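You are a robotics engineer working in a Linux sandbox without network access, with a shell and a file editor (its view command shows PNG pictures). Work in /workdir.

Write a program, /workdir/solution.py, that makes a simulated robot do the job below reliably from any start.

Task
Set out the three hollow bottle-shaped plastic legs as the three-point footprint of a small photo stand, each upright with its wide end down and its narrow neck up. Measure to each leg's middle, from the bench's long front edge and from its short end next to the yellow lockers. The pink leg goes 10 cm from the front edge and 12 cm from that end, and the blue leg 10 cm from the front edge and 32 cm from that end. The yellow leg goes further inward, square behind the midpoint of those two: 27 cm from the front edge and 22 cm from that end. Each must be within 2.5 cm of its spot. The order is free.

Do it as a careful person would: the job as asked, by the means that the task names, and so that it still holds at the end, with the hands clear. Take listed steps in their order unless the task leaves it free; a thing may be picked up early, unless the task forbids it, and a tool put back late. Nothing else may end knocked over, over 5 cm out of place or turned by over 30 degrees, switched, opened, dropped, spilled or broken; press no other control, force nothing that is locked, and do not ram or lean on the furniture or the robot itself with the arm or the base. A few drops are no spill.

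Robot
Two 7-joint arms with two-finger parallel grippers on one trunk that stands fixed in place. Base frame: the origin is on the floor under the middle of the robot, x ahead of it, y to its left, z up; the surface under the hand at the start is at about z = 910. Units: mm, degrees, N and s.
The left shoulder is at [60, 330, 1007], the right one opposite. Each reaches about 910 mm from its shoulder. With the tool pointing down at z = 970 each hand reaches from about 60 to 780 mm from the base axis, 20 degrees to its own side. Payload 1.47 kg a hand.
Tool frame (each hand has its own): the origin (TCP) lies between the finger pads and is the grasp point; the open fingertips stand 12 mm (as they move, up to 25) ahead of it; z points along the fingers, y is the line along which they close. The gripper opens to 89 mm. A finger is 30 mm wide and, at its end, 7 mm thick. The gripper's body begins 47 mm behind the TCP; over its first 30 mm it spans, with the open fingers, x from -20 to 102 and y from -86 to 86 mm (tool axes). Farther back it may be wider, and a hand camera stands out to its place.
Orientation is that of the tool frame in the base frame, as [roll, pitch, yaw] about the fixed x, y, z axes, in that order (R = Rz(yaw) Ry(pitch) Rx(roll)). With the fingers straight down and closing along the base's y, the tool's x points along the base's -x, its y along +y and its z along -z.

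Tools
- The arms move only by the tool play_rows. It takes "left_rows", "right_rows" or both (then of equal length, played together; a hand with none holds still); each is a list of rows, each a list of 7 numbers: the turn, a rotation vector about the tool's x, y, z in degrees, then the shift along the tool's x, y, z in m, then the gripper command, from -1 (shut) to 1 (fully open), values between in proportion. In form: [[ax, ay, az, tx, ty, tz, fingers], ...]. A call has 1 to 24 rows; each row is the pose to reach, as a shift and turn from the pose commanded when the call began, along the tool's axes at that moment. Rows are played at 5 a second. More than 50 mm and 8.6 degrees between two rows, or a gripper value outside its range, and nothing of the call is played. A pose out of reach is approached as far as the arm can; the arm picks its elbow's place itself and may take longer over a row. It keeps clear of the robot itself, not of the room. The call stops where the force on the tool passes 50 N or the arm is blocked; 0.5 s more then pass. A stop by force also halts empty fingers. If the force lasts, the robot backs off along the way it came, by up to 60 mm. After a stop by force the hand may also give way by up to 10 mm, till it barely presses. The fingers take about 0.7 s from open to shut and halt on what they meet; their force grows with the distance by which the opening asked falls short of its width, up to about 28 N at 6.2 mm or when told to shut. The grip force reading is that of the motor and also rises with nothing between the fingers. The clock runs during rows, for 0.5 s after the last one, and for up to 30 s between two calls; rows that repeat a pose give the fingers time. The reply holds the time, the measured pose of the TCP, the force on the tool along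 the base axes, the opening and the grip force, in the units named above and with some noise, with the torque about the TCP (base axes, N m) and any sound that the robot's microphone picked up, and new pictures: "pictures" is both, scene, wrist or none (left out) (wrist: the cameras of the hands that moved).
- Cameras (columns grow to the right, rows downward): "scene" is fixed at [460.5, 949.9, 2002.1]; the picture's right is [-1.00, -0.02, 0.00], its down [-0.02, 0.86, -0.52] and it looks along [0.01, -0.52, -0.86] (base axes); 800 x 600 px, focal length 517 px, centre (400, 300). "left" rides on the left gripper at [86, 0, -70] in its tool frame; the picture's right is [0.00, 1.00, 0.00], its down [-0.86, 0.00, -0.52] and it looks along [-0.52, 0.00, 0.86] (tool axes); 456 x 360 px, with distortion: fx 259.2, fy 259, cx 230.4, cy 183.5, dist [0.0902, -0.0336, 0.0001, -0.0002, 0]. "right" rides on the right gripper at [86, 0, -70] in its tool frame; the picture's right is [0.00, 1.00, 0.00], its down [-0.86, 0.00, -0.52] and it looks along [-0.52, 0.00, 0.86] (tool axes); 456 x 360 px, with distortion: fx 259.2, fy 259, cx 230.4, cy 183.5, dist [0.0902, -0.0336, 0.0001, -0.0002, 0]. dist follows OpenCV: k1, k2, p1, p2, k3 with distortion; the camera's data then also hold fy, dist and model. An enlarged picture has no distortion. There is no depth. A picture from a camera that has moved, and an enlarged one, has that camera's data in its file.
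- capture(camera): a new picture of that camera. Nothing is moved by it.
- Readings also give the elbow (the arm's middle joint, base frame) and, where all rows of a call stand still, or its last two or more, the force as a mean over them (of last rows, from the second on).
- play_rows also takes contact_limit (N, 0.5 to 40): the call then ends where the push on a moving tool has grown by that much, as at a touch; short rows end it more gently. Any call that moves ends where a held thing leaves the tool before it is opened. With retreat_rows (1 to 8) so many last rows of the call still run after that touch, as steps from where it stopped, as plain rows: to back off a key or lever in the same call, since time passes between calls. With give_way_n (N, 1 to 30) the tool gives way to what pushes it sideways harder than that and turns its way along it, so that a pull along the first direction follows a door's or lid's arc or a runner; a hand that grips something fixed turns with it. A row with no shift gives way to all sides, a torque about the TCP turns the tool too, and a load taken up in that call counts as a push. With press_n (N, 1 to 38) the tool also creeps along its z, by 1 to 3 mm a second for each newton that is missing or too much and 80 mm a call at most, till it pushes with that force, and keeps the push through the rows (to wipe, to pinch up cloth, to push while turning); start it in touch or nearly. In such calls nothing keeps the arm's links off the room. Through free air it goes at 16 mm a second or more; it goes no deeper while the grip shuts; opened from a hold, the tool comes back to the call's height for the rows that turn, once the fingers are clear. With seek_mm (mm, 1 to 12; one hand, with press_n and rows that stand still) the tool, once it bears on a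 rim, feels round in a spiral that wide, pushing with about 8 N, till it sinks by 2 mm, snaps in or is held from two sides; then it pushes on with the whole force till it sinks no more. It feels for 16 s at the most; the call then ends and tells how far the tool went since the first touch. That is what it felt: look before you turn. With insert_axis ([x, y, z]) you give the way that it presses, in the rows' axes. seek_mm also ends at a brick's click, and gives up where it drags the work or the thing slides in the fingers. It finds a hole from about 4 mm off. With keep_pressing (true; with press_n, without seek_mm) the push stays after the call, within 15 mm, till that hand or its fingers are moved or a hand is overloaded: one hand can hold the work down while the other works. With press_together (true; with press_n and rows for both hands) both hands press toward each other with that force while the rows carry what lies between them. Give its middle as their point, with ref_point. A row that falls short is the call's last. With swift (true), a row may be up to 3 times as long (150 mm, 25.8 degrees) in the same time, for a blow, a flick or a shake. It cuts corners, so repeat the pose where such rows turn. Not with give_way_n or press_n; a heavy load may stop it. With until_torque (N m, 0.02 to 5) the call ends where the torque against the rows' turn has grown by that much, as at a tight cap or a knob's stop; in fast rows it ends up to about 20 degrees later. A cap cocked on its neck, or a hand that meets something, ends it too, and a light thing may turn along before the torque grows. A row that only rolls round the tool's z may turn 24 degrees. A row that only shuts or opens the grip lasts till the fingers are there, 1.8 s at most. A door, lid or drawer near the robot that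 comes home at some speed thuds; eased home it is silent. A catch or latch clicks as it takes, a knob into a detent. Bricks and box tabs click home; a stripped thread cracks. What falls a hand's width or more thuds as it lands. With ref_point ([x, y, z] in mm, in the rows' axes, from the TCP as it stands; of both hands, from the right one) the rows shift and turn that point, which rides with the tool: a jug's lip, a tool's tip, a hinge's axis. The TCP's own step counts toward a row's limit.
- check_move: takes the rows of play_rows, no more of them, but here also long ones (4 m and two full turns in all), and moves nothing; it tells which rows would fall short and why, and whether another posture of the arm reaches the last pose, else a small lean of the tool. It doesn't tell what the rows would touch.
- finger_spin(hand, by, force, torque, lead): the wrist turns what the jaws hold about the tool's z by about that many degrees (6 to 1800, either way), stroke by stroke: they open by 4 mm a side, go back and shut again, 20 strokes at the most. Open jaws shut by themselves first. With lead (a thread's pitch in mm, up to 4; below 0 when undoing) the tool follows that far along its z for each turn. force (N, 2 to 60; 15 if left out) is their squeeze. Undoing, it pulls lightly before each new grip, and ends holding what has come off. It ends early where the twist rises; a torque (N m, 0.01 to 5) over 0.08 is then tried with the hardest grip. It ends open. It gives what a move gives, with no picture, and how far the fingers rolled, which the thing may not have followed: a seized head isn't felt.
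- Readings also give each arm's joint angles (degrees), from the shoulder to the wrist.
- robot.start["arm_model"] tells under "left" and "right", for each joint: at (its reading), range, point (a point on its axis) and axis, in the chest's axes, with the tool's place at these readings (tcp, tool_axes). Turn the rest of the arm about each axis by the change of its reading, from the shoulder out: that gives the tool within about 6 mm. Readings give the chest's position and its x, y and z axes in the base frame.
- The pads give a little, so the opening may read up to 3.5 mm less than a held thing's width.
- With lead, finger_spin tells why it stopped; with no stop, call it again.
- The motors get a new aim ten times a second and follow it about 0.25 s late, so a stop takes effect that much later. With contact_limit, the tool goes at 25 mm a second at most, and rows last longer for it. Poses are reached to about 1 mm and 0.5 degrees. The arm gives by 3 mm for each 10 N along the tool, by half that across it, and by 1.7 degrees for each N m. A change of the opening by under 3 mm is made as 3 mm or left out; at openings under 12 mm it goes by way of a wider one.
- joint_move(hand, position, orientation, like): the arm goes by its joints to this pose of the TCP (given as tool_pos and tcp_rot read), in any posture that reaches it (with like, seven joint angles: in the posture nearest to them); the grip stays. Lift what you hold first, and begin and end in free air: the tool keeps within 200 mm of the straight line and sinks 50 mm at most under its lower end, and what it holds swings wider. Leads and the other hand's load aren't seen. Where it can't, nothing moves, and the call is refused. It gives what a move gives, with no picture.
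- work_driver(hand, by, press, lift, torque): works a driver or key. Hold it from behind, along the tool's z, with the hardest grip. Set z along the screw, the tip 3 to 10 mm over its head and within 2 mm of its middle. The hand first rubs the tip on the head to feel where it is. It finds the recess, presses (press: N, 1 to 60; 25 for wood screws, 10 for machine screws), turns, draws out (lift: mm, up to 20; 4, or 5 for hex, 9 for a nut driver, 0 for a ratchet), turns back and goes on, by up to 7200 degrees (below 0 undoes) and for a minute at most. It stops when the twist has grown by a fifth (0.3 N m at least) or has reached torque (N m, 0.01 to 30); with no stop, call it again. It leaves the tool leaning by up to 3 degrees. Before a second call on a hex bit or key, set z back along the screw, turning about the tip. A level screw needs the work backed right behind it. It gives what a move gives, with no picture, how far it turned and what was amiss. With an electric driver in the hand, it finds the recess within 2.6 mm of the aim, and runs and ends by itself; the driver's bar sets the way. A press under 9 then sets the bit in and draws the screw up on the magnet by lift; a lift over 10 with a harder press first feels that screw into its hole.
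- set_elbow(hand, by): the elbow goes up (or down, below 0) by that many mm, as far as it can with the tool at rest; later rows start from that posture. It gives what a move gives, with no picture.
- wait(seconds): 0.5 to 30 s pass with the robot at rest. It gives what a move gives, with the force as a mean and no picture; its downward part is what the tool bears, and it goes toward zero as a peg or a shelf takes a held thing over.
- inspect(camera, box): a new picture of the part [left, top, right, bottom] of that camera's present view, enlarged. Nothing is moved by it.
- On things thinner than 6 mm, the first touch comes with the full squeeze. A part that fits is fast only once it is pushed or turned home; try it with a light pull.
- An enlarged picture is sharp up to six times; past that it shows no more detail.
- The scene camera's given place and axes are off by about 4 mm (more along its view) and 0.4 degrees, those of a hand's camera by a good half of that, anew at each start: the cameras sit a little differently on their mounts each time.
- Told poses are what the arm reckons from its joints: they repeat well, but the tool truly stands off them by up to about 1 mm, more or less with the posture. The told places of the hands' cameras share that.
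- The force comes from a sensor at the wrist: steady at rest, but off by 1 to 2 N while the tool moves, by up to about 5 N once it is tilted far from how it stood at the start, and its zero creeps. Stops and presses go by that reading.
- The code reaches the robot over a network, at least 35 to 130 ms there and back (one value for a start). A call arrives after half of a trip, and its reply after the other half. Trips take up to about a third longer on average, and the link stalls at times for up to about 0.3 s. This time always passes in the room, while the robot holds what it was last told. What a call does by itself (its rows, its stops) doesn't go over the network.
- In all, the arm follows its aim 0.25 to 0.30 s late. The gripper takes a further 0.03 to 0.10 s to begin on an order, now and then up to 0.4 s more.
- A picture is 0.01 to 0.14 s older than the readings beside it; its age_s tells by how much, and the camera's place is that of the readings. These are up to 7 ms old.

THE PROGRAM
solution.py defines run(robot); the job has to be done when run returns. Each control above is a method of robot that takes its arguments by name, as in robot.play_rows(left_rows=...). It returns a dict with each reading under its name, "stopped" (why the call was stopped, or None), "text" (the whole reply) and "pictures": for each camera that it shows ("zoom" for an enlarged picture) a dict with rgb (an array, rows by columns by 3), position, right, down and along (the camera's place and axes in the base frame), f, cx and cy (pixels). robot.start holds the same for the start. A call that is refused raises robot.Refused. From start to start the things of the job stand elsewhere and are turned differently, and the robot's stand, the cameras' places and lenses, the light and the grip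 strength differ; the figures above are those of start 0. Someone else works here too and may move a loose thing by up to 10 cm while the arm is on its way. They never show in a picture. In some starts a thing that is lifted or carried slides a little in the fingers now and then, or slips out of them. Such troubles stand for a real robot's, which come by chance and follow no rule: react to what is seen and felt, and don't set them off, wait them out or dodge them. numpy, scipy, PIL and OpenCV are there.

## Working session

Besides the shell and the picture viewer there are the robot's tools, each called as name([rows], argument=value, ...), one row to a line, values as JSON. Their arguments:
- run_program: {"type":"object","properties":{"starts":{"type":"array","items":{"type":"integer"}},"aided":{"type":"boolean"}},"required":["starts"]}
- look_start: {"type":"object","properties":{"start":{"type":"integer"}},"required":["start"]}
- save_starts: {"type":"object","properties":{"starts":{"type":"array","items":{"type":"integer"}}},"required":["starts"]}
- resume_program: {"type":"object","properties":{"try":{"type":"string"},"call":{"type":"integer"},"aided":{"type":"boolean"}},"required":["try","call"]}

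Start 0 reads:
t: 0.0
left_tool_pos: [358.2, 158.3, 1161.0]
left_tcp_rot: [180.0, 0.0, 180.0]
left_wrist_force: [0.0, 0.0, 0.0]
left_moment: [0.0, 0.0, 0.0]
left_opening: 88.8
left_gripper_force: 0.0
left_joint angles: [71.1, -27.3, -28.4, 106.8, -12.7, 97.5, -136.3]
left_elbow: [53.1, 426.9, 1287.9]
right_tool_pos: [364.5, -142.2, 1187.9]
right_tcp_rot: [179.8, 0.0, 180.0]
right_wrist_force: [0.0, 0.0, 0.0]
right_moment: [0.0, 0.0, 0.0]
right_opening: 88.8
right_gripper_force: 0.1
right_joint angles: [59.5, -20.3, -20.5, 99.0, -7.0, 99.9, -141.0]
right_elbow: [48.1, -387.0, 1299.0]
chest position: [-0.1, -0.0, 1007.0]
chest axes: [[1.0, 0.0, 0.0], [0.0, 1.0, 0.0], [0.0, 0.0, 1.0]]
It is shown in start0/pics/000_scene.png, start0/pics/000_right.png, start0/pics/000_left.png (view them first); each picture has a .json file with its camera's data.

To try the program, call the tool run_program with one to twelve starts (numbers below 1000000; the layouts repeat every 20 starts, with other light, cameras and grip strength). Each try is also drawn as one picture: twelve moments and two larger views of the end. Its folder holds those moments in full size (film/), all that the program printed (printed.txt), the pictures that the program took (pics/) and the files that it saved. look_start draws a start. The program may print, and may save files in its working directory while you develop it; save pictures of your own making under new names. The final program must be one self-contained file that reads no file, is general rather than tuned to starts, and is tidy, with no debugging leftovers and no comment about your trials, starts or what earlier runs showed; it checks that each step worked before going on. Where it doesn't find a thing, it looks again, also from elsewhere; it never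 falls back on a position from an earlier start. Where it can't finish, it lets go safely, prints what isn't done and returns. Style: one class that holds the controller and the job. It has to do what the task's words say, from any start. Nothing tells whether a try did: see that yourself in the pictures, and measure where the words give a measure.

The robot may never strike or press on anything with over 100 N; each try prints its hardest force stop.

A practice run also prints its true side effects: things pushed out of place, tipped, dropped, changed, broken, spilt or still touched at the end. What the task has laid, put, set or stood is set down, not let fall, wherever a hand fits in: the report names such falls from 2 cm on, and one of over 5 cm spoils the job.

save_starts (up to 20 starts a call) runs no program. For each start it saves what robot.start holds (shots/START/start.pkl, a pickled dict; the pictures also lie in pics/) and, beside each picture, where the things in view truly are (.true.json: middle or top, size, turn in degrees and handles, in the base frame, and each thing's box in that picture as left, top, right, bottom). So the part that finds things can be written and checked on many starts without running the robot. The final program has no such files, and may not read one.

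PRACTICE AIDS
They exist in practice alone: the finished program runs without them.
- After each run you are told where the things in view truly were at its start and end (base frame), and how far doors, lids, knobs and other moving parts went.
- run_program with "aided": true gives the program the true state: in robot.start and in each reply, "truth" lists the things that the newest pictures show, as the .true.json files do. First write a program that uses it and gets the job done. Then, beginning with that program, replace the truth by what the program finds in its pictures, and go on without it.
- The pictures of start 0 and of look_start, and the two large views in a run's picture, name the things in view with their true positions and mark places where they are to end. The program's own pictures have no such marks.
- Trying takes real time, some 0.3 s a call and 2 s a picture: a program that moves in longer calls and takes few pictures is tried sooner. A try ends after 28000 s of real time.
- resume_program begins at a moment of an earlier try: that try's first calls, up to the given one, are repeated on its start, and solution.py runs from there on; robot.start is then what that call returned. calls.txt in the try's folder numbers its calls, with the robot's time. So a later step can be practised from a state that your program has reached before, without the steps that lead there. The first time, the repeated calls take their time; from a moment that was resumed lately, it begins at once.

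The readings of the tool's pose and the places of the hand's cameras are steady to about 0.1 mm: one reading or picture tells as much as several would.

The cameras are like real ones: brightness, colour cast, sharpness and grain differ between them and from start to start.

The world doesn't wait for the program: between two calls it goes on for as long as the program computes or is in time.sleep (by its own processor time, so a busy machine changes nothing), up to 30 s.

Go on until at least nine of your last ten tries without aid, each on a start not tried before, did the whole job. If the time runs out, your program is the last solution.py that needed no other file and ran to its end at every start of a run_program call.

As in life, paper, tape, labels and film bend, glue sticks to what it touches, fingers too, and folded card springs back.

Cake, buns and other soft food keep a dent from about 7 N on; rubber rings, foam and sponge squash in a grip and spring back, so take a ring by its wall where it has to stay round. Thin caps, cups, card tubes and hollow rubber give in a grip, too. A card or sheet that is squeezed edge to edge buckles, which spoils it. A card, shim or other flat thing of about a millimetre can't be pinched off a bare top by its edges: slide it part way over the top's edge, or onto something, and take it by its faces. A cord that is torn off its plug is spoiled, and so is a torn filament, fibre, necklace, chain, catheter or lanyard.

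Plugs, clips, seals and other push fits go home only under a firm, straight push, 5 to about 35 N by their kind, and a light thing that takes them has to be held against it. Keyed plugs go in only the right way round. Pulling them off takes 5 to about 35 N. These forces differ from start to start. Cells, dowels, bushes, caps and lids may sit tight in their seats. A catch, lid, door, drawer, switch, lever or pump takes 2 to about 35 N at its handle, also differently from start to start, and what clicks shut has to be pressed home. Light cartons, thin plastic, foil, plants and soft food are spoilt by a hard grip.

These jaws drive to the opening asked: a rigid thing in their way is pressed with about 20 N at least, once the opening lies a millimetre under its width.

```bash
cd /workdir; ls -laR . | head -50; cat start0/pics/*.json; python3 -c "import cv2, scipy, numpy; print(cv2.__version__, scipy.__version__, numpy.__version__)"; nproc; free -g
```

```text
.:
total 16
drwxr-xr-x  4 agent agent 4096 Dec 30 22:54 .
drwxr-xr-x 22 root  root  4096 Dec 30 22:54 ..
drwxr-xr-x  2 agent agent 4096 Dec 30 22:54 pics
drwxr-xr-x  3 agent agent 4096 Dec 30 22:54 start0

./pics:
total 8
drwxr-xr-x 2 agent agent 4096 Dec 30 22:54 .
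drwxr-xr-x 4 agent agent 4096 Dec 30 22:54 ..

./start0:
total 12
drwxr-xr-x 3 agent agent 4096 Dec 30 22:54 .
drwxr-xr-x 4 agent agent 4096 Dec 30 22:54 ..
drwxr-xr-x 2 agent agent 4096 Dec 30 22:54 pics

./start0/pics:
total 1068
drwxr-xr-x 2 agent agent   4096 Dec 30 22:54 .
drwxr-xr-x 3 agent agent   4096 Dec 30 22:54 ..
-rw-r--r-- 1 agent agent    273 Jan  1  1970 000_left.json
-rw-r--r-- 1 agent agent 200771 Jan  1  1970 000_left.png
-rw-r--r-- 1 agent agent    272 Jan  1  1970 000_right.json
-rw-r--r-- 1 agent agent 190266 Jan  1  1970 000_right.png
-rw-r--r-- 1 agent agent    196 Jan  1  1970 000_scene.json
-rw-r--r-- 1 agent agent 673346 Jan  1  1970 000_scene.png
{"position": [272.8, 158.3, 1231.0], "right": [-0.0003, 1.0, 0.0005], "down": [0.8559, -0.0001, 0.5172], "along": [0.5172, 0.0006, -0.8559], "f": 259.2, "cx": 230.4, "cy": 183.5, "fy": 259.0, "dist": [0.0902, -0.0336, 0.0001, -0.0002, 0], "model": "radial", "age_s": 0.042}{"position": [279.7, -141.8, 1258.4], "right": [-0.0011, 1.0, 0.004], "down": [0.8556, -0.0011, 0.5177], "along": [0.5177, 0.004, -0.8556], "f": 259.2, "cx": 230.4, "cy": 183.5, "fy": 259.0, "dist": [0.0902, -0.0336, 0.0001, -0.0002, 0], "model": "radial", "age_s": 0.023}{"position": [460.5, 949.9, 2002.1], "right": [-0.9998, -0.0179, 0.0], "down": [-0.0153, 0.8553, -0.518], "along": [0.0093, -0.5179, -0.8554], "f": 517.2, "cx": 400.0, "cy": 300.0, "age_s": 0.065}4.12.0 1.16.1 2.3.5
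2
               total        used        free      shared  buff/cache   available
Mem:               3           0           3           0           0           3
Swap:              0           0           0
```

View /workdir/start0/pics/000_scene.png

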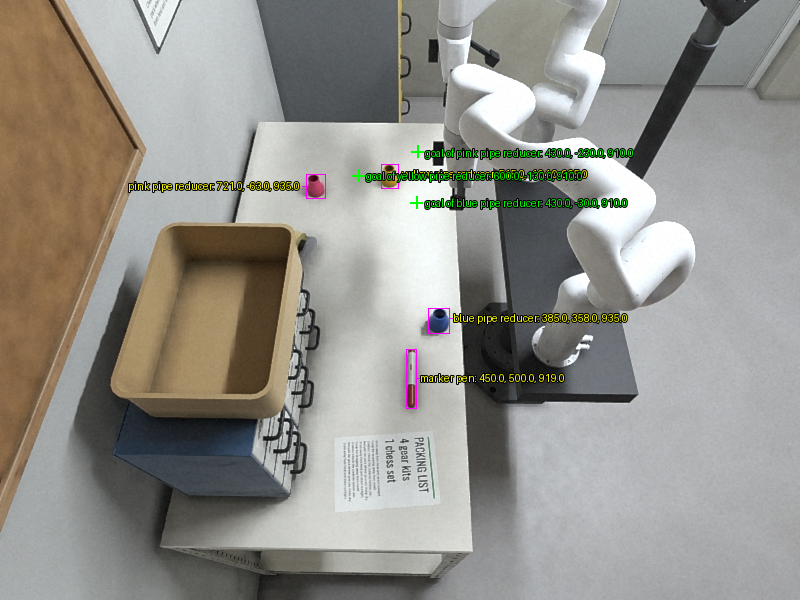

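View /workdir/start0/pics/000_left.png

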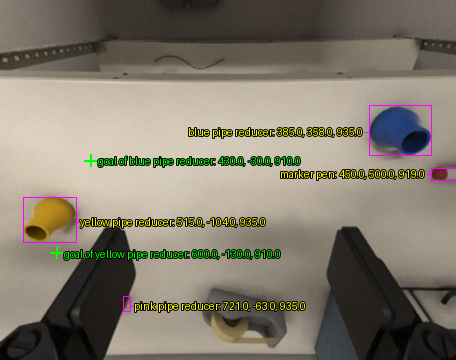

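View /workdir/start0/pics/000_right.png

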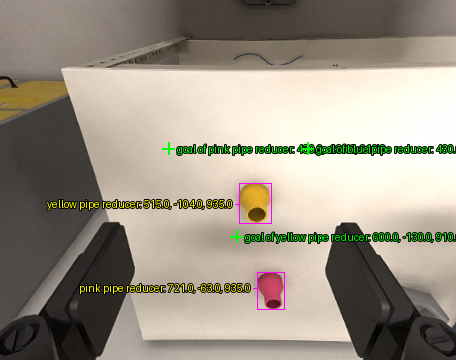

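save_starts(starts=[0,1,2,3,4,5,6,7,8,9,10,11,12,13,14,15,16,17,18,19])

```text
shots/0: start.pkl, pics/000_scene.true.json, pics/000_right.true.json, pics/000_left.true.json
shots/1: start.pkl, pics/000_scene.true.json, pics/000_right.true.json, pics/000_left.true.json
shots/2: start.pkl, pics/000_scene.true.json, pics/000_right.true.json, pics/000_left.true.json
shots/3: start.pkl, pics/000_scene.true.json, pics/000_right.true.json, pics/000_left.true.json
shots/4: start.pkl, pics/000_scene.true.json, pics/000_right.true.json, pics/000_left.true.json
shots/5: start.pkl, pics/000_scene.true.json, pics/000_right.true.json, pics/000_left.true.json
shots/6: start.pkl, pics/000_scene.true.json, pics/000_right.true.json, pics/000_left.true.json
shots/7: start.pkl, pics/000_scene.true.json, pics/000_right.true.json, pics/000_left.true.json
shots/8: start.pkl, pics/000_scene.true.json, pics/000_right.true.json, pics/000_left.true.json
shots/9: start.pkl, pics/000_scene.true.json, pics/000_right.true.json, pics/000_left.true.json
shots/10: start.pkl, pics/000_scene.true.json, pics/000_right.true.json, pics/000_left.true.json
shots/11: start.pkl, pics/000_scene.true.json, pics/000_right.true.json, pics/000_left.true.json
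shots/12: start.pkl, pics/000_scene.true.json, pics/000_right.true.json, pics/000_left.true.json
shots/13: start.pkl, pics/000_scene.true.json, pics/000_right.true.json, pics/000_left.true.json
shots/14: start.pkl, pics/000_scene.true.json, pics/000_right.true.json, pics/000_left.true.json
shots/15: start.pkl, pics/000_scene.true.json, pics/000_right.true.json, pics/000_left.true.json
shots/16: start.pkl, pics/000_scene.true.json, pics/000_right.true.json, pics/000_left.true.json
shots/17: start.pkl, pics/000_scene.true.json, pics/000_right.true.json, pics/000_left.true.json
shots/18: start.pkl, pics/000_scene.true.json, pics/000_right.true.json, pics/000_left.true.json
shots/19: start.pkl, pics/000_scene.true.json, pics/000_right.true.json, pics/000_left.true.json
```

```bash
cd /workdir; ls shots/0 shots/0/pics; cat shots/0/pics/000_scene.true.json; echo; python3 -c "
import pickle
d=pickle.load(open('shots/0/start.pkl','rb'))
for k,v in d.items():
    if k=='pictures':
        for c,p in v.items(): print(c,{a:(b if a!='rgb' else b.shape) for a,b in p.items()})
    else: print(k,':',v)
"
```

```text
shots/0:
pics
start.pkl

shots/0/pics:
000_left.json
000_left.png
000_left.true.json
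000_right.json
000_right.png
000_right.true.json
000_scene.json
000_scene.png
000_scene.true.json
{"time_s": 0.0, "things": [{"name": "pink pipe reducer", "centre": [721.0, -63.0, 935.0], "size": [50.0, 49.0, 50.0], "yaw": -49.0, "tilt": 0, "foot_top_z": [910.0, 960.0], "box": [306, 174, 325, 198]}, {"name": "packing bench top", "top": [630.0, 250.0, 910.0], "size": [1140.0, 540.0], "yaw": 90.0}, {"name": "blue pipe reducer", "centre": [385.0, 358.0, 935.0], "size": [50.0, 49.0, 50.0], "yaw": -23.0, "tilt": 0, "foot_top_z": [910.0, 960.0], "box": [428, 308, 449, 333]}, {"name": "yellow pipe reducer", "centre": [515.0, -104.0, 935.0], "size": [50.0, 49.0, 50.0], "yaw": 153.0, "tilt": 0, "foot_top_z": [910.0, 960.0], "box": [381, 164, 398, 188]}, {"name": "marker pen", "centre": [450.0, 500.0, 919.0], "size": [135.0, 20.0, 18.0], "yaw": 90.0, "tilt": 0, "foot_top_z": [910.0, 928.0], "box": [406, 349, 416, 408]}]}
stopped : None
text : t: 0.0
left_tool_pos: [358.2, 158.3, 1161.0]
left_tcp_rot: [180.0, 0.0, 180.0]
left_wrist_force: [0.0, 0.0, 0.0]
left_moment: [0.0, 0.0, 0.0]
left_opening: 88.8
left_gripper_force: 0.0
left_joint angles: [71.1, -27.3, -28.4, 106.8, -12.7, 97.5, -136.3]
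left_elbow: [53.1, 426.9, 1287.9]
right_tool_pos: [364.5, -142.2, 1187.9]
right_tcp_rot: [179.8, 0.0, 180.0]
right_wrist_force: [0.0, 0.0, 0.0]
right_moment: [0.0, 0.0, 0.0]
right_opening: 88.8
right_gripper_force: 0.1
right_joint angles: [59.5, -20.3, -20.5, 99.0, -7.0, 99.9, -141.0]
right_elbow: [48.1, -387.0, 1299.0]
chest position: [-0.1, -0.0, 1007.0]
chest axes: [[1.0, 0.0, 0.0], [0.0, 1.0, 0.0], [0.0, 0.0, 1.0]]
t : 0.0
left_tool_pos : [358.2, 158.3, 1161.0]
left_tcp_rot : [180.0, 0.0, 180.0]
left_wrist_force : [0.0, 0.0, 0.0]
left_moment : [0.0, 0.0, 0.0]
left_opening : 88.8
left_gripper_force : 0.0
left_joint angles : [71.1, -27.3, -28.4, 106.8, -12.7, 97.5, -136.3]
left_elbow : [53.1, 426.9, 1287.9]
right_tool_pos : [364.5, -142.2, 1187.9]
right_tcp_rot : [179.8, 0.0, 180.0]
right_wrist_force : [0.0, 0.0, 0.0]
right_moment : [0.0, 0.0, 0.0]
right_opening : 88.8
right_gripper_force : 0.1
right_joint angles : [59.5, -20.3, -20.5, 99.0, -7.0, 99.9, -141.0]
right_elbow : [48.1, -387.0, 1299.0]
chest position : [-0.1, -0.0, 1007.0]
chest axes : [[1.0, 0.0, 0.0], [0.0, 1.0, 0.0], [0.0, 0.0, 1.0]]
scene {'position': array([ 460.5,  949.9, 2002.1]), 'right': array([-0.9998, -0.0179,  0.    ]), 'down': array([-0.0153,  0.8553, -0.518 ]), 'along': array([ 0.0093, -0.5179, -0.8554]), 'f': 517.2, 'cx': 400.0, 'cy': 300.0, 'age_s': 0.065, 'rgb': (600, 800, 3)}
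right {'position': array([ 279.7, -141.8, 1258.4]), 'right': array([-0.0011,  1.    ,  0.004 ]), 'down': array([ 0.8556, -0.0011,  0.5177]), 'along': array([ 0.5177,  0.004 , -0.8556]), 'f': 259.2, 'cx': 230.4, 'cy': 183.5, 'fy': 259.0, 'dist': array([ 0.0902, -0.0336,  0.0001, -0.0002,  0.    ]), 'model': 'radial', 'age_s': 0.023, 'rgb': (360, 456, 3)}
left {'position': array([ 272.8,  158.3, 1231. ]), 'right': array([-3.e-04,  1.e+00,  5.e-04]), 'down': array([ 8.559e-01, -1.000e-04,  5.172e-01]), 'along': array([ 5.172e-01,  6.000e-04, -8.559e-01]), 'f': 259.2, 'cx': 230.4, 'cy': 183.5, 'fy': 259.0, 'dist': array([ 0.0902, -0.0336,  0.0001, -0.0002,  0.    ]), 'model': 'radial', 'age_s': 0.042, 'rgb': (360, 456, 3)}
arm_model : {'left': {'at': [71.05, -27.33, -28.36, 106.83, -12.73, 97.45, -136.26], 'range': [[-175.0, 175.0], [-116.0, 118.0], [-175.0, 175.0], [-3.0, 181.0], [-175.0, 175.0], [-95.0, 178.0], [-175.0, 175.0]], 'point': [[60.0, 330.0, 0.0], [60.0, 330.0, 0.0], [16.3, 457.3, 260.3], [53.2, 426.5, 281.5], [303.2, 210.7, 400.8], [303.2, 210.7, 400.8], [358.2, 158.2, 303.8]], 'axis': [[0.0, 0.0, -1.0], [0.9458, 0.3247, 0.0], [0.1491, -0.4343, -0.8883], [0.6953, 0.6849, -0.2182], [-0.7162, 0.6858, -0.1295], [0.6916, 0.7223, 0.0004], [-0.0001, -0.0004, 1.0]], 'slides': [False, False, False, False, False, False, False], 'tcp': [358.2, 158.3, 154.0], 'tool_axes': [[-1.0, 0.0002, -0.0001], [0.0002, 1.0, 0.0004], [0.0001, 0.0004, -1.0]]}, 'right': {'at': [59.55, -20.33, -20.48, 98.99, -6.95, 99.9, -141.02], 'range': [[-175.0, 175.0], [-116.0, 118.0], [-175.0, 175.0], [-3.0, 181.0], [-175.0, 175.0], [-95.0, 178.0], [-175.0, 175.0]], 'point': [[60.0, -330.0, 0.0], [60.0, -330.0, 0.0], [8.4, -417.7, 274.8], [47.6, -387.3, 291.8], [305.3, -191.0, 427.4], [305.3, -191.0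, 427.4], [364.4, -142.8, 330.7]], 'axis': [[0.0, 0.0, 1.0], [-0.862, 0.5068, 0.0], [-0.1761, -0.2994, 0.9377], [-0.6412, 0.7577, 0.1216], [0.7652, 0.6196, 0.1748], [-0.6296, 0.7769, 0.0024], [0.0008, 0.0037, -1.0]], 'slides': [False, False, False, False, False, False, False], 'tcp': [364.5, -142.2, 180.9], 'tool_axes': [[-1.0, -0.0006, -0.0008], [-0.0006, 1.0, 0.0037], [0.0008, 0.0037, -1.0]]}}
```

```bash
cd /workdir; mkdir -p dbg; python3 -c "
import cv2, numpy as np
for g in range(5):
    ims=[]
    for s in range(g*4,g*4+4):
        im=cv2.imread(f'shots/{s}/pics/000_scene.png'); cv2.putText(im,str(s),(10,30),0,1,(0,0,255),2); ims.append(im)
    cv2.imwrite(f'dbg/m{g}.png',np.vstack([np.hstack(ims[:2]),np.hstack(ims[2:])]))
"
```

```text
(no output)
```

View /workdir/dbg/m0.png

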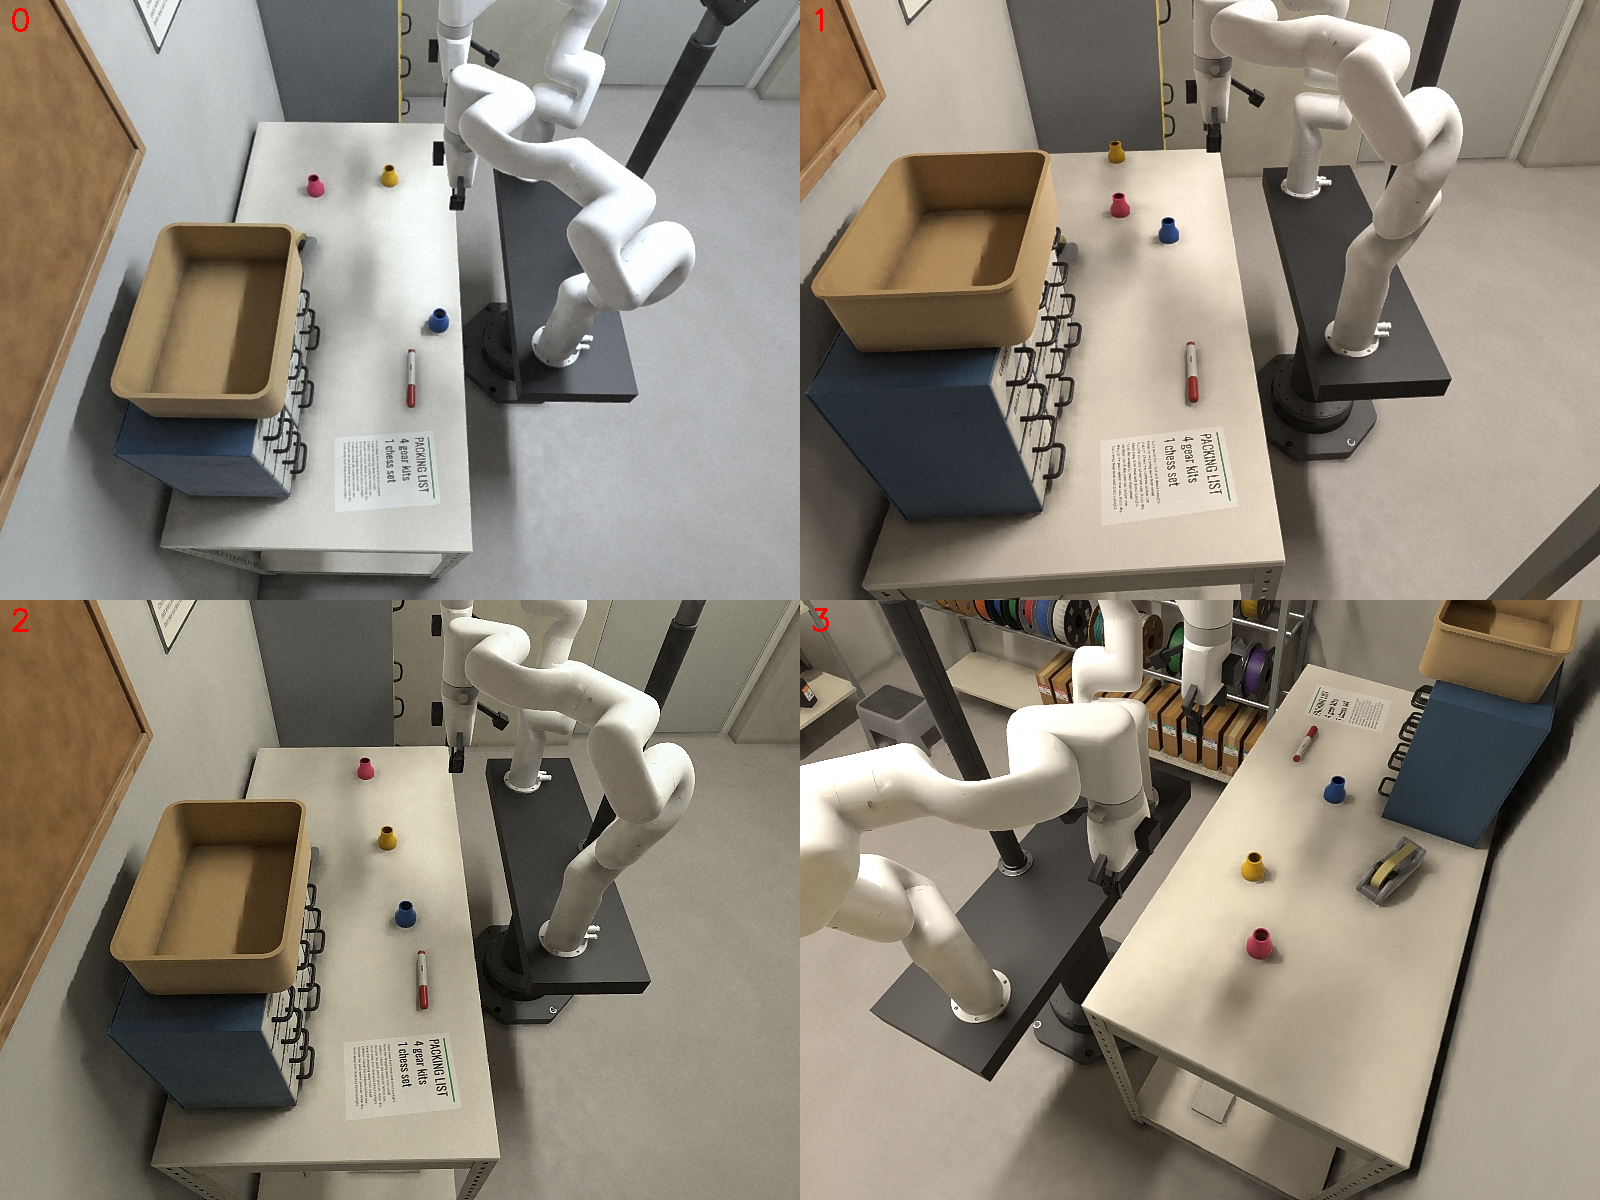

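View /workdir/dbg/m1.png

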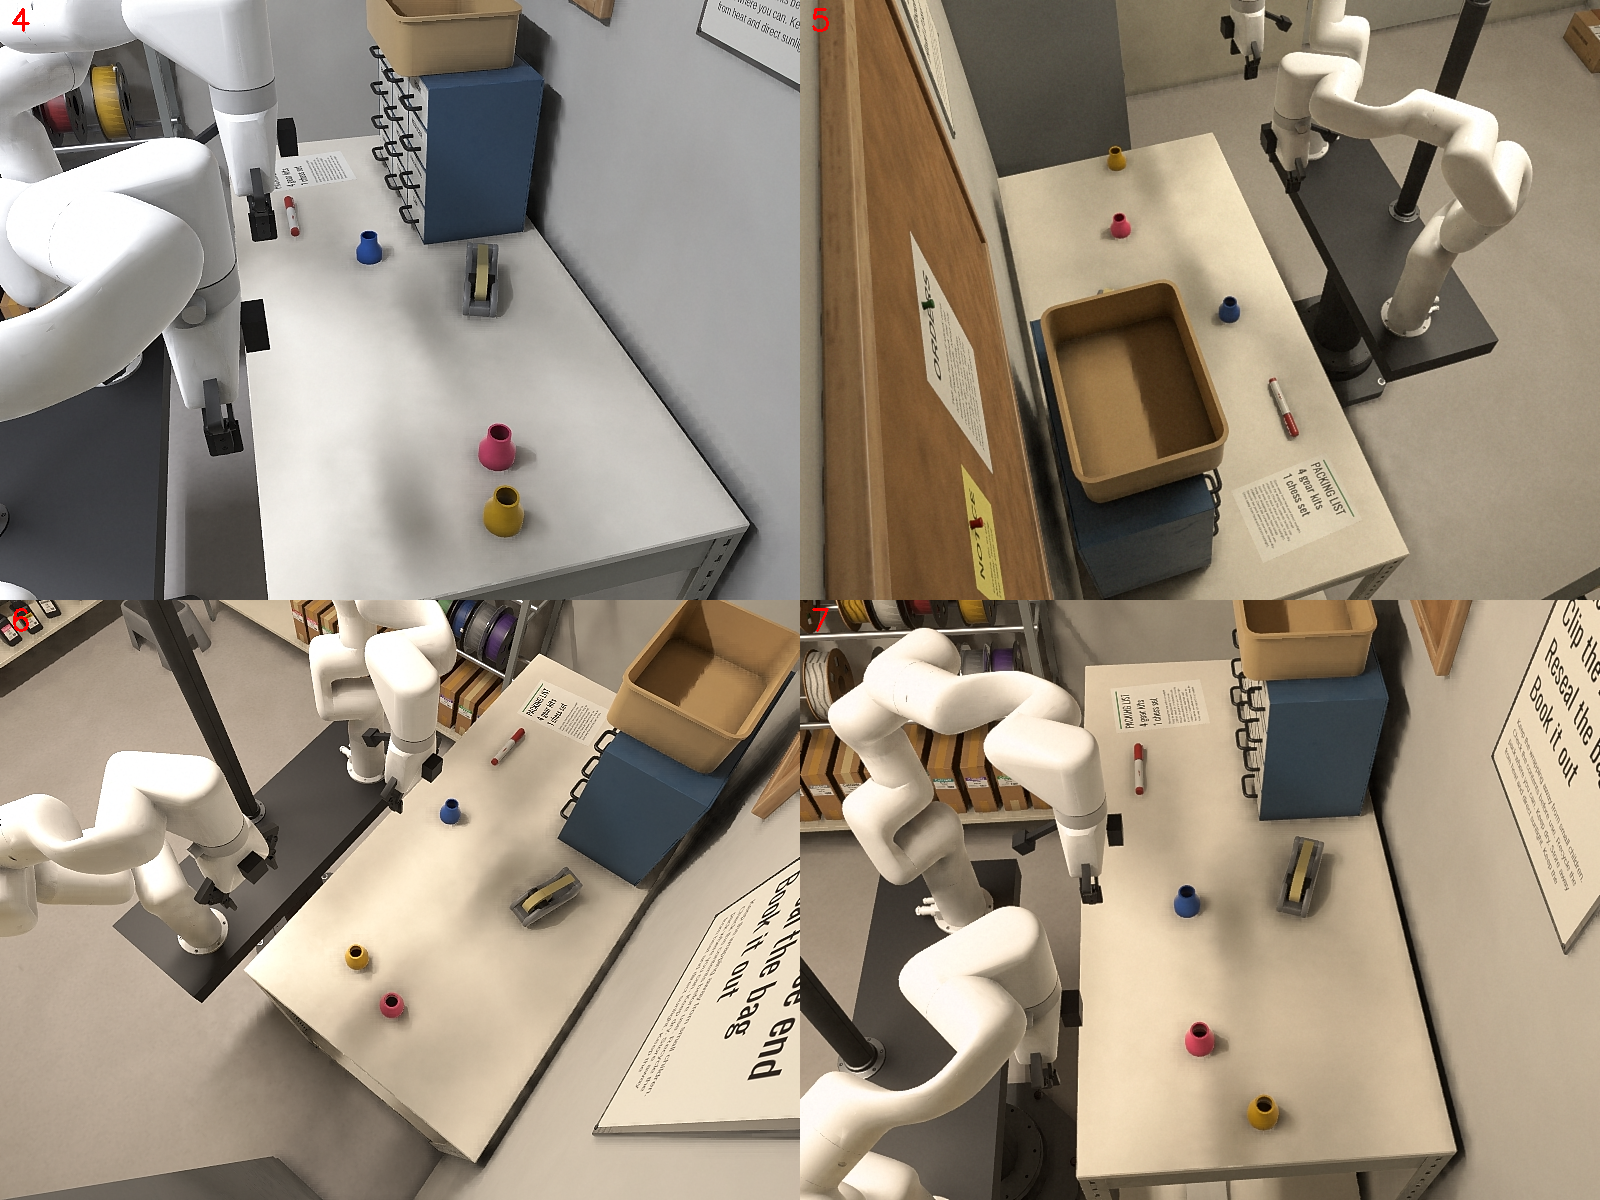

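```bash
cd /workdir; python3 -c "
import pickle, json
for s in range(20):
    d=pickle.load(open(f'shots/{s}/start.pkl','rb'))
    T={}
    for c in ['scene','left','right']:
        for t in json.load(open(f'shots/{s}/pics/000_{c}.true.json'))['things']:
            T[t['name']]=t
    print(s,'L',d['left_tool_pos'],'R',d['right_tool_pos'],'chest',d['chest position'],'cam',d['pictures']['scene']['position'], d['pictures']['scene']['f'])
    for n,t in sorted(T.items()): print('    ',n,t.get('centre',t.get('top')),t['size'],t['yaw'],t.get('tilt'))
"
```

```text
0 L [358.2, 158.3, 1161.0] R [364.5, -142.2, 1187.9] chest [-0.1, -0.0, 1007.0] cam [ 460.5  949.9 2002.1] 517.2
     blue pipe reducer [385.0, 358.0, 935.0] [50.0, 49.0, 50.0] -23.0 0
     marker pen [450.0, 500.0, 919.0] [135.0, 20.0, 18.0] 90.0 0
     packing bench top [630.0, 250.0, 910.0] [1140.0, 540.0] 90.0 None
     pink pipe reducer [721.0, -63.0, 935.0] [50.0, 49.0, 50.0] -49.0 0
     yellow pipe reducer [515.0, -104.0, 935.0] [50.0, 49.0, 50.0] 153.0 0
1 L [380.9, 89.0, 1153.4] R [355.1, -165.0, 1234.2] chest [-0.0, 0.1, 1006.9] cam [ 465.3 1219.3 1742.2] 562.0
     blue pipe reducer [486.0, 128.0, 935.0] [50.0, 49.0, 50.0] -79.0 0
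     packing bench top [630.0, 300.0, 910.0] [1140.0, 540.0] 90.0 None
     pink pipe reducer [608.0, 15.0, 935.0] [50.0, 49.0, 50.0] 21.0 0
     yellow pipe reducer [631.0, -254.0, 935.0] [50.0, 49.0, 50.0] -166.0 0
2 L [368.9, 131.7, 1185.2] R [354.8, -166.3, 1234.4] chest [0.1, 0.2, 1007.1] cam [ 505.8 1115.5 1884.9] 519.2
     blue pipe reducer [481.0, 384.0, 935.0] [50.0, 49.0, 50.0] 30.0 0
     packing bench top [630.0, 300.0, 910.0] [1140.0, 540.0] 90.0 None
     pink pipe reducer [587.0, -158.0, 935.0] [50.0, 49.0, 50.0] -123.0 0
     yellow pipe reducer [523.0, 135.0, 935.0] [50.0, 49.0, 50.0] -98.0 0
3 L [338.1, 197.8, 1204.4] R [366.0, -139.4, 1152.1] chest [0.0, 0.2, 1006.9] cam [ 696.4 -557.9 1823.3] 538.3
     blue pipe reducer [572.0, 411.0, 935.0] [50.0, 49.0, 50.0] 94.0 0
     packing bench top [630.0, 300.0, 910.0] [1140.0, 540.0] 90.0 None
     pink pipe reducer [573.0, -47.0, 935.0] [50.0, 49.0, 50.0] 132.0 0
     yellow pipe reducer [489.0, 117.0, 935.0] [50.0, 49.0, 50.0] -116.0 0
4 L [386.6, 65.5, 1195.3] R [319.9, -225.6, 1148.3] chest [0.1, -0.0, 1007.2] cam [ 380.5 -721.8 1666.1] 680.5
     blue pipe reducer [578.0, 329.0, 935.0] [50.0, 49.0, 50.0] -68.0 0
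     packing bench top [630.0, 250.0, 910.0] [1140.0, 540.0] 90.0 None
     pink pipe reducer [653.0, -176.0, 935.0] [50.0, 49.0, 50.0] -14.0 0
     yellow pipe reducer [627.0, -272.0, 935.0] [50.0, 49.0, 50.0] 137.0 0
5 L [365.6, 141.5, 1173.7] R [347.6, -182.1, 1220.1] chest [-0.2, -0.0, 1006.9] cam [ 868.4 1130.4 2277.4] 711.2
     blue pipe reducer [531.0, 290.0, 935.0] [50.0, 49.0, 50.0] -132.0 0
     packing bench top [680.0, 300.0, 910.0] [1140.0, 540.0] 90.0 None
     pink pipe reducer [709.0, -26.0, 935.0] [50.0, 49.0, 50.0] 50.0 0
     yellow pipe reducer [664.0, -255.0, 935.0] [50.0, 49.0, 50.0] -41.0 0
6 L [378.9, 99.5, 1146.8] R [302.8, -248.4, 1202.4] chest [-0.0, -0.0, 1007.0] cam [ 734.1 -406.7 1988.1] 523.9
     blue pipe reducer [401.0, 238.0, 935.0] [50.0, 49.0, 50.0] -147.0 0
     packing bench top [580.0, 250.0, 910.0] [1140.0, 540.0] 90.0 None
     pink pipe reducer [578.0, -216.0, 935.0] [50.0, 49.0, 50.0] 17.0 0
     tape dispenser [700.0, 180.0, 946.0] [150.0, 58.0, 72.0] -110.0 0
     yellow pipe reducer [456.0, -181.0, 935.0] [50.0, 49.0, 50.0] -165.0 0
7 L [380.4, 92.1, 1172.0] R [328.0, -213.1, 1206.7] chest [-0.1, 0.0, 1007.0] cam [ 494.  -680.  2210.5] 824.2
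     blue pipe reducer [531.0, 193.0, 935.0] [50.0, 49.0, 50.0] 179.0 0
     packing bench top [630.0, 300.0, 910.0] [1140.0, 540.0] 90.0 None
     pink pipe reducer [536.0, -88.0, 935.0] [50.0, 49.0, 50.0] -79.0 0
     yellow pipe reducer [629.0, -221.0, 935.0] [50.0, 49.0, 50.0] -51.0 0
8 L [457.9, 64.4, 1183.8] R [312.4, -236.4, 1153.1] chest [0.0, 0.1, 1006.9] cam [ 282.8 1167.4 1717.1] 556.4
     blue pipe reducer [506.0, 135.0, 935.0] [50.0, 49.0, 50.0] 53.0 0
     packing bench top [630.0, 250.0, 910.0] [1140.0, 540.0] 90.0 None
     pink pipe reducer [538.0, -102.0, 935.0] [50.0, 49.0, 50.0] -138.0 0
     tape dispenser [750.0, 180.0, 946.0] [150.0, 58.0, 72.0] -110.0 0
     yellow pipe reducer [597.0, -240.0, 935.0] [50.0, 49.0, 50.0] -140.0 0
9 L [357.6, 598.3, 1153.9] R [356.5, -161.6, 1216.4] chest [-0.0, -0.1, 1006.9] cam [ 764.7 -538.  1832. ] 502.7
     blue pipe reducer [420.0, 222.0, 935.0] [50.0, 49.0, 50.0] 83.0 0
     dispatch box [760.0, 600.0, 1276.0] [300.0, 220.0, 100.0] 90.0 0Traceback (most recent call last):
  File "<string>", line 10, in <module>
    for n,t in sorted(T.items()): print('    ',n,t.get('centre',t.get('top')),t['size'],t['yaw'],t.get('tilt'))
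                                                                              ~^^^^^^^^
KeyError: 'size'
```

```bash
cd /workdir; python3 -c "
import pickle, json
for s in range(9,20):
    d=pickle.load(open(f'shots/{s}/start.pkl','rb'))
    T={}
    for c in ['scene','left','right']:
        for t in json.load(open(f'shots/{s}/pics/000_{c}.true.json'))['things']:
            T[t['name']]=t
    print(s,'L',d['left_tool_pos'],d['left_tcp_rot'],'R',d['right_tool_pos'],d['right_tcp_rot'],'cam',d['pictures']['scene']['position'], d['pictures']['scene']['f'])
    for n,t in sorted(T.items()): 
        if 'size' in t: print('    ',n,t.get('centre',t.get('top')),t.get('size'),t.get('yaw'),t.get('tilt'))
        else: print('    ',t)
"
```

```text
9 L [357.6, 598.3, 1153.9] [-180.0, 0.0, 180.0] R [356.5, -161.6, 1216.4] [-180.0, 0.0, -179.9] cam [ 764.7 -538.  1832. ] 502.7
     blue pipe reducer [420.0, 222.0, 935.0] [50.0, 49.0, 50.0] 83.0 0
     dispatch box [760.0, 600.0, 1276.0] [300.0, 220.0, 100.0] 90.0 0
     {'name': 'kit cabinet box drawer', 'centre': [787.0, 600.0, 1093.0], 'handles': [[664.0, 600.0, 1097.0]], 'moves': 'slides', 'axis': [-1.0, 0.0, 0.0], 'now': 0.0, 'shut_open': [0.0, 156.0]}
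     {'name': 'kit cabinet rook drawer', 'centre': [787.0, 464.0, 1171.0], 'handles': [[664.0, 464.0, 1175.0]], 'moves': 'slides', 'axis': [-1.0, 0.0, 0.0], 'now': 0.0, 'shut_open': [0.0, 156.0]}
     marker pen [450.0, 550.0, 919.0] [135.0, 20.0, 18.0] 90.0 0
     packing bench top [630.0, 300.0, 910.0] [1140.0, 540.0] 90.0 None
     {'name': 'packing list', 'centre': [500.0, 750.0, 910.0], 'corners': [[389.0, 815.0, 911.0], [402.0, 667.0, 911.0], [611.0, 686.0, 910.0], [598.0, 833.0, 910.0]], 'top_z': 911.0, 'own_corners': [[611.0, 686.0, 910.0], [598.0, 833.0, 910.0], [389.0, 815.0, 911.0], [402.0, 667.0, 911.0]], 'lies_open': 1.0}
     pink pipe reducer [628.0, 148.0, 935.0] [50.0, 49.0, 50.0] -107.0 0
     yellow pipe reducer [536.0, -183.0, 935.0] [50.0, 49.0, 50.0] -132.0 0
10 L [346.6, 181.9, 1195.1] [-180.0, 0.0, -180.0] R [353.2, -169.9, 1226.9] [180.0, 0.0, 180.0] cam [ 767.4 -543.3 1805. ] 543.8
     blue pipe reducer [576.0, 324.0, 935.0] [50.0, 49.0, 50.0] 34.0 0
     packing bench top [580.0, 300.0, 910.0] [1140.0, 540.0] 90.0 None
     pink pipe reducer [618.0, 38.0, 935.0] [50.0, 49.0, 50.0] -67.0 0
     tape dispenser [700.0, 230.0, 946.0] [150.0, 58.0, 72.0] -110.0 0
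     yellow pipe reducer [517.0, 22.0, 935.0] [50.0, 49.0, 50.0] -81.0 0
11 L [457.0, 70.5, 1168.2] [180.0, 0.0, -179.9] R [325.5, -217.2, 1143.1] [-180.0, 0.0, -179.9] cam [ 731.9 -507.2 1916.9] 534.4
     blue pipe reducer [438.0, 254.0, 935.0] [50.0, 49.0, 50.0] -149.0 0
     packing bench top [630.0, 250.0, 910.0] [1140.0, 540.0] 90.0 None
     pink pipe reducer [608.0, -55.0, 935.0] [50.0, 49.0, 50.0] 170.0 0
     tape dispenser [750.0, 180.0, 946.0] [150.0, 58.0, 72.0] -110.0 0
     yellow pipe reducer [586.0, -318.0, 935.0] [50.0, 49.0, 50.0] 174.0 0
12 L [360.5, 152.8, 1204.3] [180.0, 0.0, -180.0] R [377.0, -107.6, 1220.1] [180.0, 0.1, 179.9] cam [ 636.1 1011.6 1978.1] 525.7
     blue pipe reducer [690.0, 288.0, 935.0] [50.0, 49.0, 50.0] -122.0 0
     packing bench top [680.0, 300.0, 910.0] [1140.0, 540.0] 90.0 None
     pink pipe reducer [795.0, 30.0, 935.0] [50.0, 49.0, 50.0] -146.0 0
     yellow pipe reducer [640.0, -15.0, 935.0] [50.0, 49.0, 50.0] 143.0 0
13 L [365.9, 140.1, 1223.5] [179.9, 0.0, -179.9] R [337.3, -199.0, 1176.9] [180.0, 0.0, 180.0] cam [ 869.6 -500.  1852.4] 543.4
     blue pipe reducer [630.0, 150.0, 935.0] [50.0, 49.0, 50.0] -41.0 0
     packing bench top [680.0, 300.0, 910.0] [1140.0, 540.0] 90.0 None
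     pink pipe reducer [638.0, -139.0, 935.0] [50.0, 49.0, 50.0] -173.0 0
     yellow pipe reducer [561.0, 11.0, 935.0] [50.0, 49.0, 50.0] 95.0 0
14 L [368.2, 133.0, 1199.5] [-180.0, -0.1, -179.9] R [358.4, -159.5, 1179.3] [-180.0, 0.1, 180.0] cam [ 864.8  905.2 2014.9] 582.8
     blue pipe reducer [528.0, 149.0, 935.0] [50.0, 49.0, 50.0] -5.0 0
     packing bench top [680.0, 300.0, 910.0] [1140.0, 540.0] 90.0 None
     pink pipe reducer [703.0, 6.0, 935.0] [50.0, 49.0, 50.0] 115.0 0
     yellow pipe reducer [606.0, 113.0, 935.0] [50.0, 49.0, 50.0] 162.0 0
15 L [365.4, 140.3, 1144.5] [-179.9, 0.1, 180.0] R [359.8, -154.7, 1173.5] [-179.8, 0.1, -179.7] cam [ 750.  -439.9 1930.1] 517.4
     blue pipe reducer [440.0, 381.0, 935.0] [50.0, 49.0, 50.0] -95.0 0
     packing bench top [630.0, 300.0, 910.0] [1140.0, 540.0] 90.0 None
     pink pipe reducer [550.0, 122.0, 935.0] [50.0, 49.0, 50.0] 138.0 0
     yellow pipe reducer [715.0, -75.0, 935.0] [50.0, 49.0, 50.0] -60.0 0
16 L [367.2, 137.7, 1210.0] [-180.0, 0.1, -179.9] R [365.6, -140.4, 1178.4] [180.0, 0.0, 180.0] cam [  -72.9 -1214.9  2116.4] 824.2
     blue pipe reducer [619.0, 275.0, 935.0] [50.0, 49.0, 50.0] -25.0 0
     packing bench top [630.0, 250.0, 910.0] [1140.0, 540.0] 90.0 None
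     pink pipe reducer [792.0, -115.0, 935.0] [50.0, 49.0, 50.0] -63.0 0
     yellow pipe reducer [505.0, 57.0, 935.0] [50.0, 49.0, 50.0] -33.0 0
17 L [344.2, 187.2, 1232.1] [179.9, 0.0, -179.9] R [355.0, -164.6, 1144.9] [179.9, 0.0, 180.0] cam [ 478.2 -463.6 1932.9] 661.6
     blue pipe reducer [472.0, 423.0, 935.0] [50.0, 49.0, 50.0] -36.0 0
     packing bench top [630.0, 300.0, 910.0] [1140.0, 540.0] 90.0 None
     pink pipe reducer [721.0, 83.0, 935.0] [50.0, 49.0, 50.0] 149.0 0
     yellow pipe reducer [624.0, -204.0, 935.0] [50.0, 49.0, 50.0] 150.0 0
18 L [372.2, 120.7, 1168.1] [180.0, 0.0, 180.0] R [344.2, -187.0, 1238.7] [179.9, 0.1, 180.0] cam [ 603.7 -502.8 1898.6] 595.5
     blue pipe reducer [635.0, 166.0, 935.0] [50.0, 49.0, 50.0] -108.0 0
     packing bench top [680.0, 300.0, 910.0] [1140.0, 540.0] 90.0 None
     pink pipe reducer [746.0, -101.0, 935.0] [50.0, 49.0, 50.0] -54.0 0
     yellow pipe reducer [535.0, 118.0, 935.0] [50.0, 49.0, 50.0] -146.0 0
19 L [381.3, 262.8, 1178.4] [-180.0, 0.0, 180.0] R [314.2, -63.6, 1239.4] [179.9, -0.1, -180.0] cam [ 355.3 -467.  1853.9] 612.0
     blue pipe reducer [481.0, 455.0, 935.0] [50.0, 49.0, 50.0] -104.0 0
     marker pen [450.0, 600.0, 919.0] [135.0, 20.0, 18.0] 90.0 0
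     packing bench top [630.0, 350.0, 910.0] [1140.0, 540.0] 90.0 None
     pink pipe reducer [434.0, 275.0, 935.0] [50.0, 49.0, 50.0] -73.0 0
     tape dispenser [750.0, 280.0, 946.0] [150.0, 58.0, 72.0] -110.0 0
     yellow pipe reducer [420.0, -221.0, 935.0] [50.0, 49.0, 50.0] -49.0 0
```

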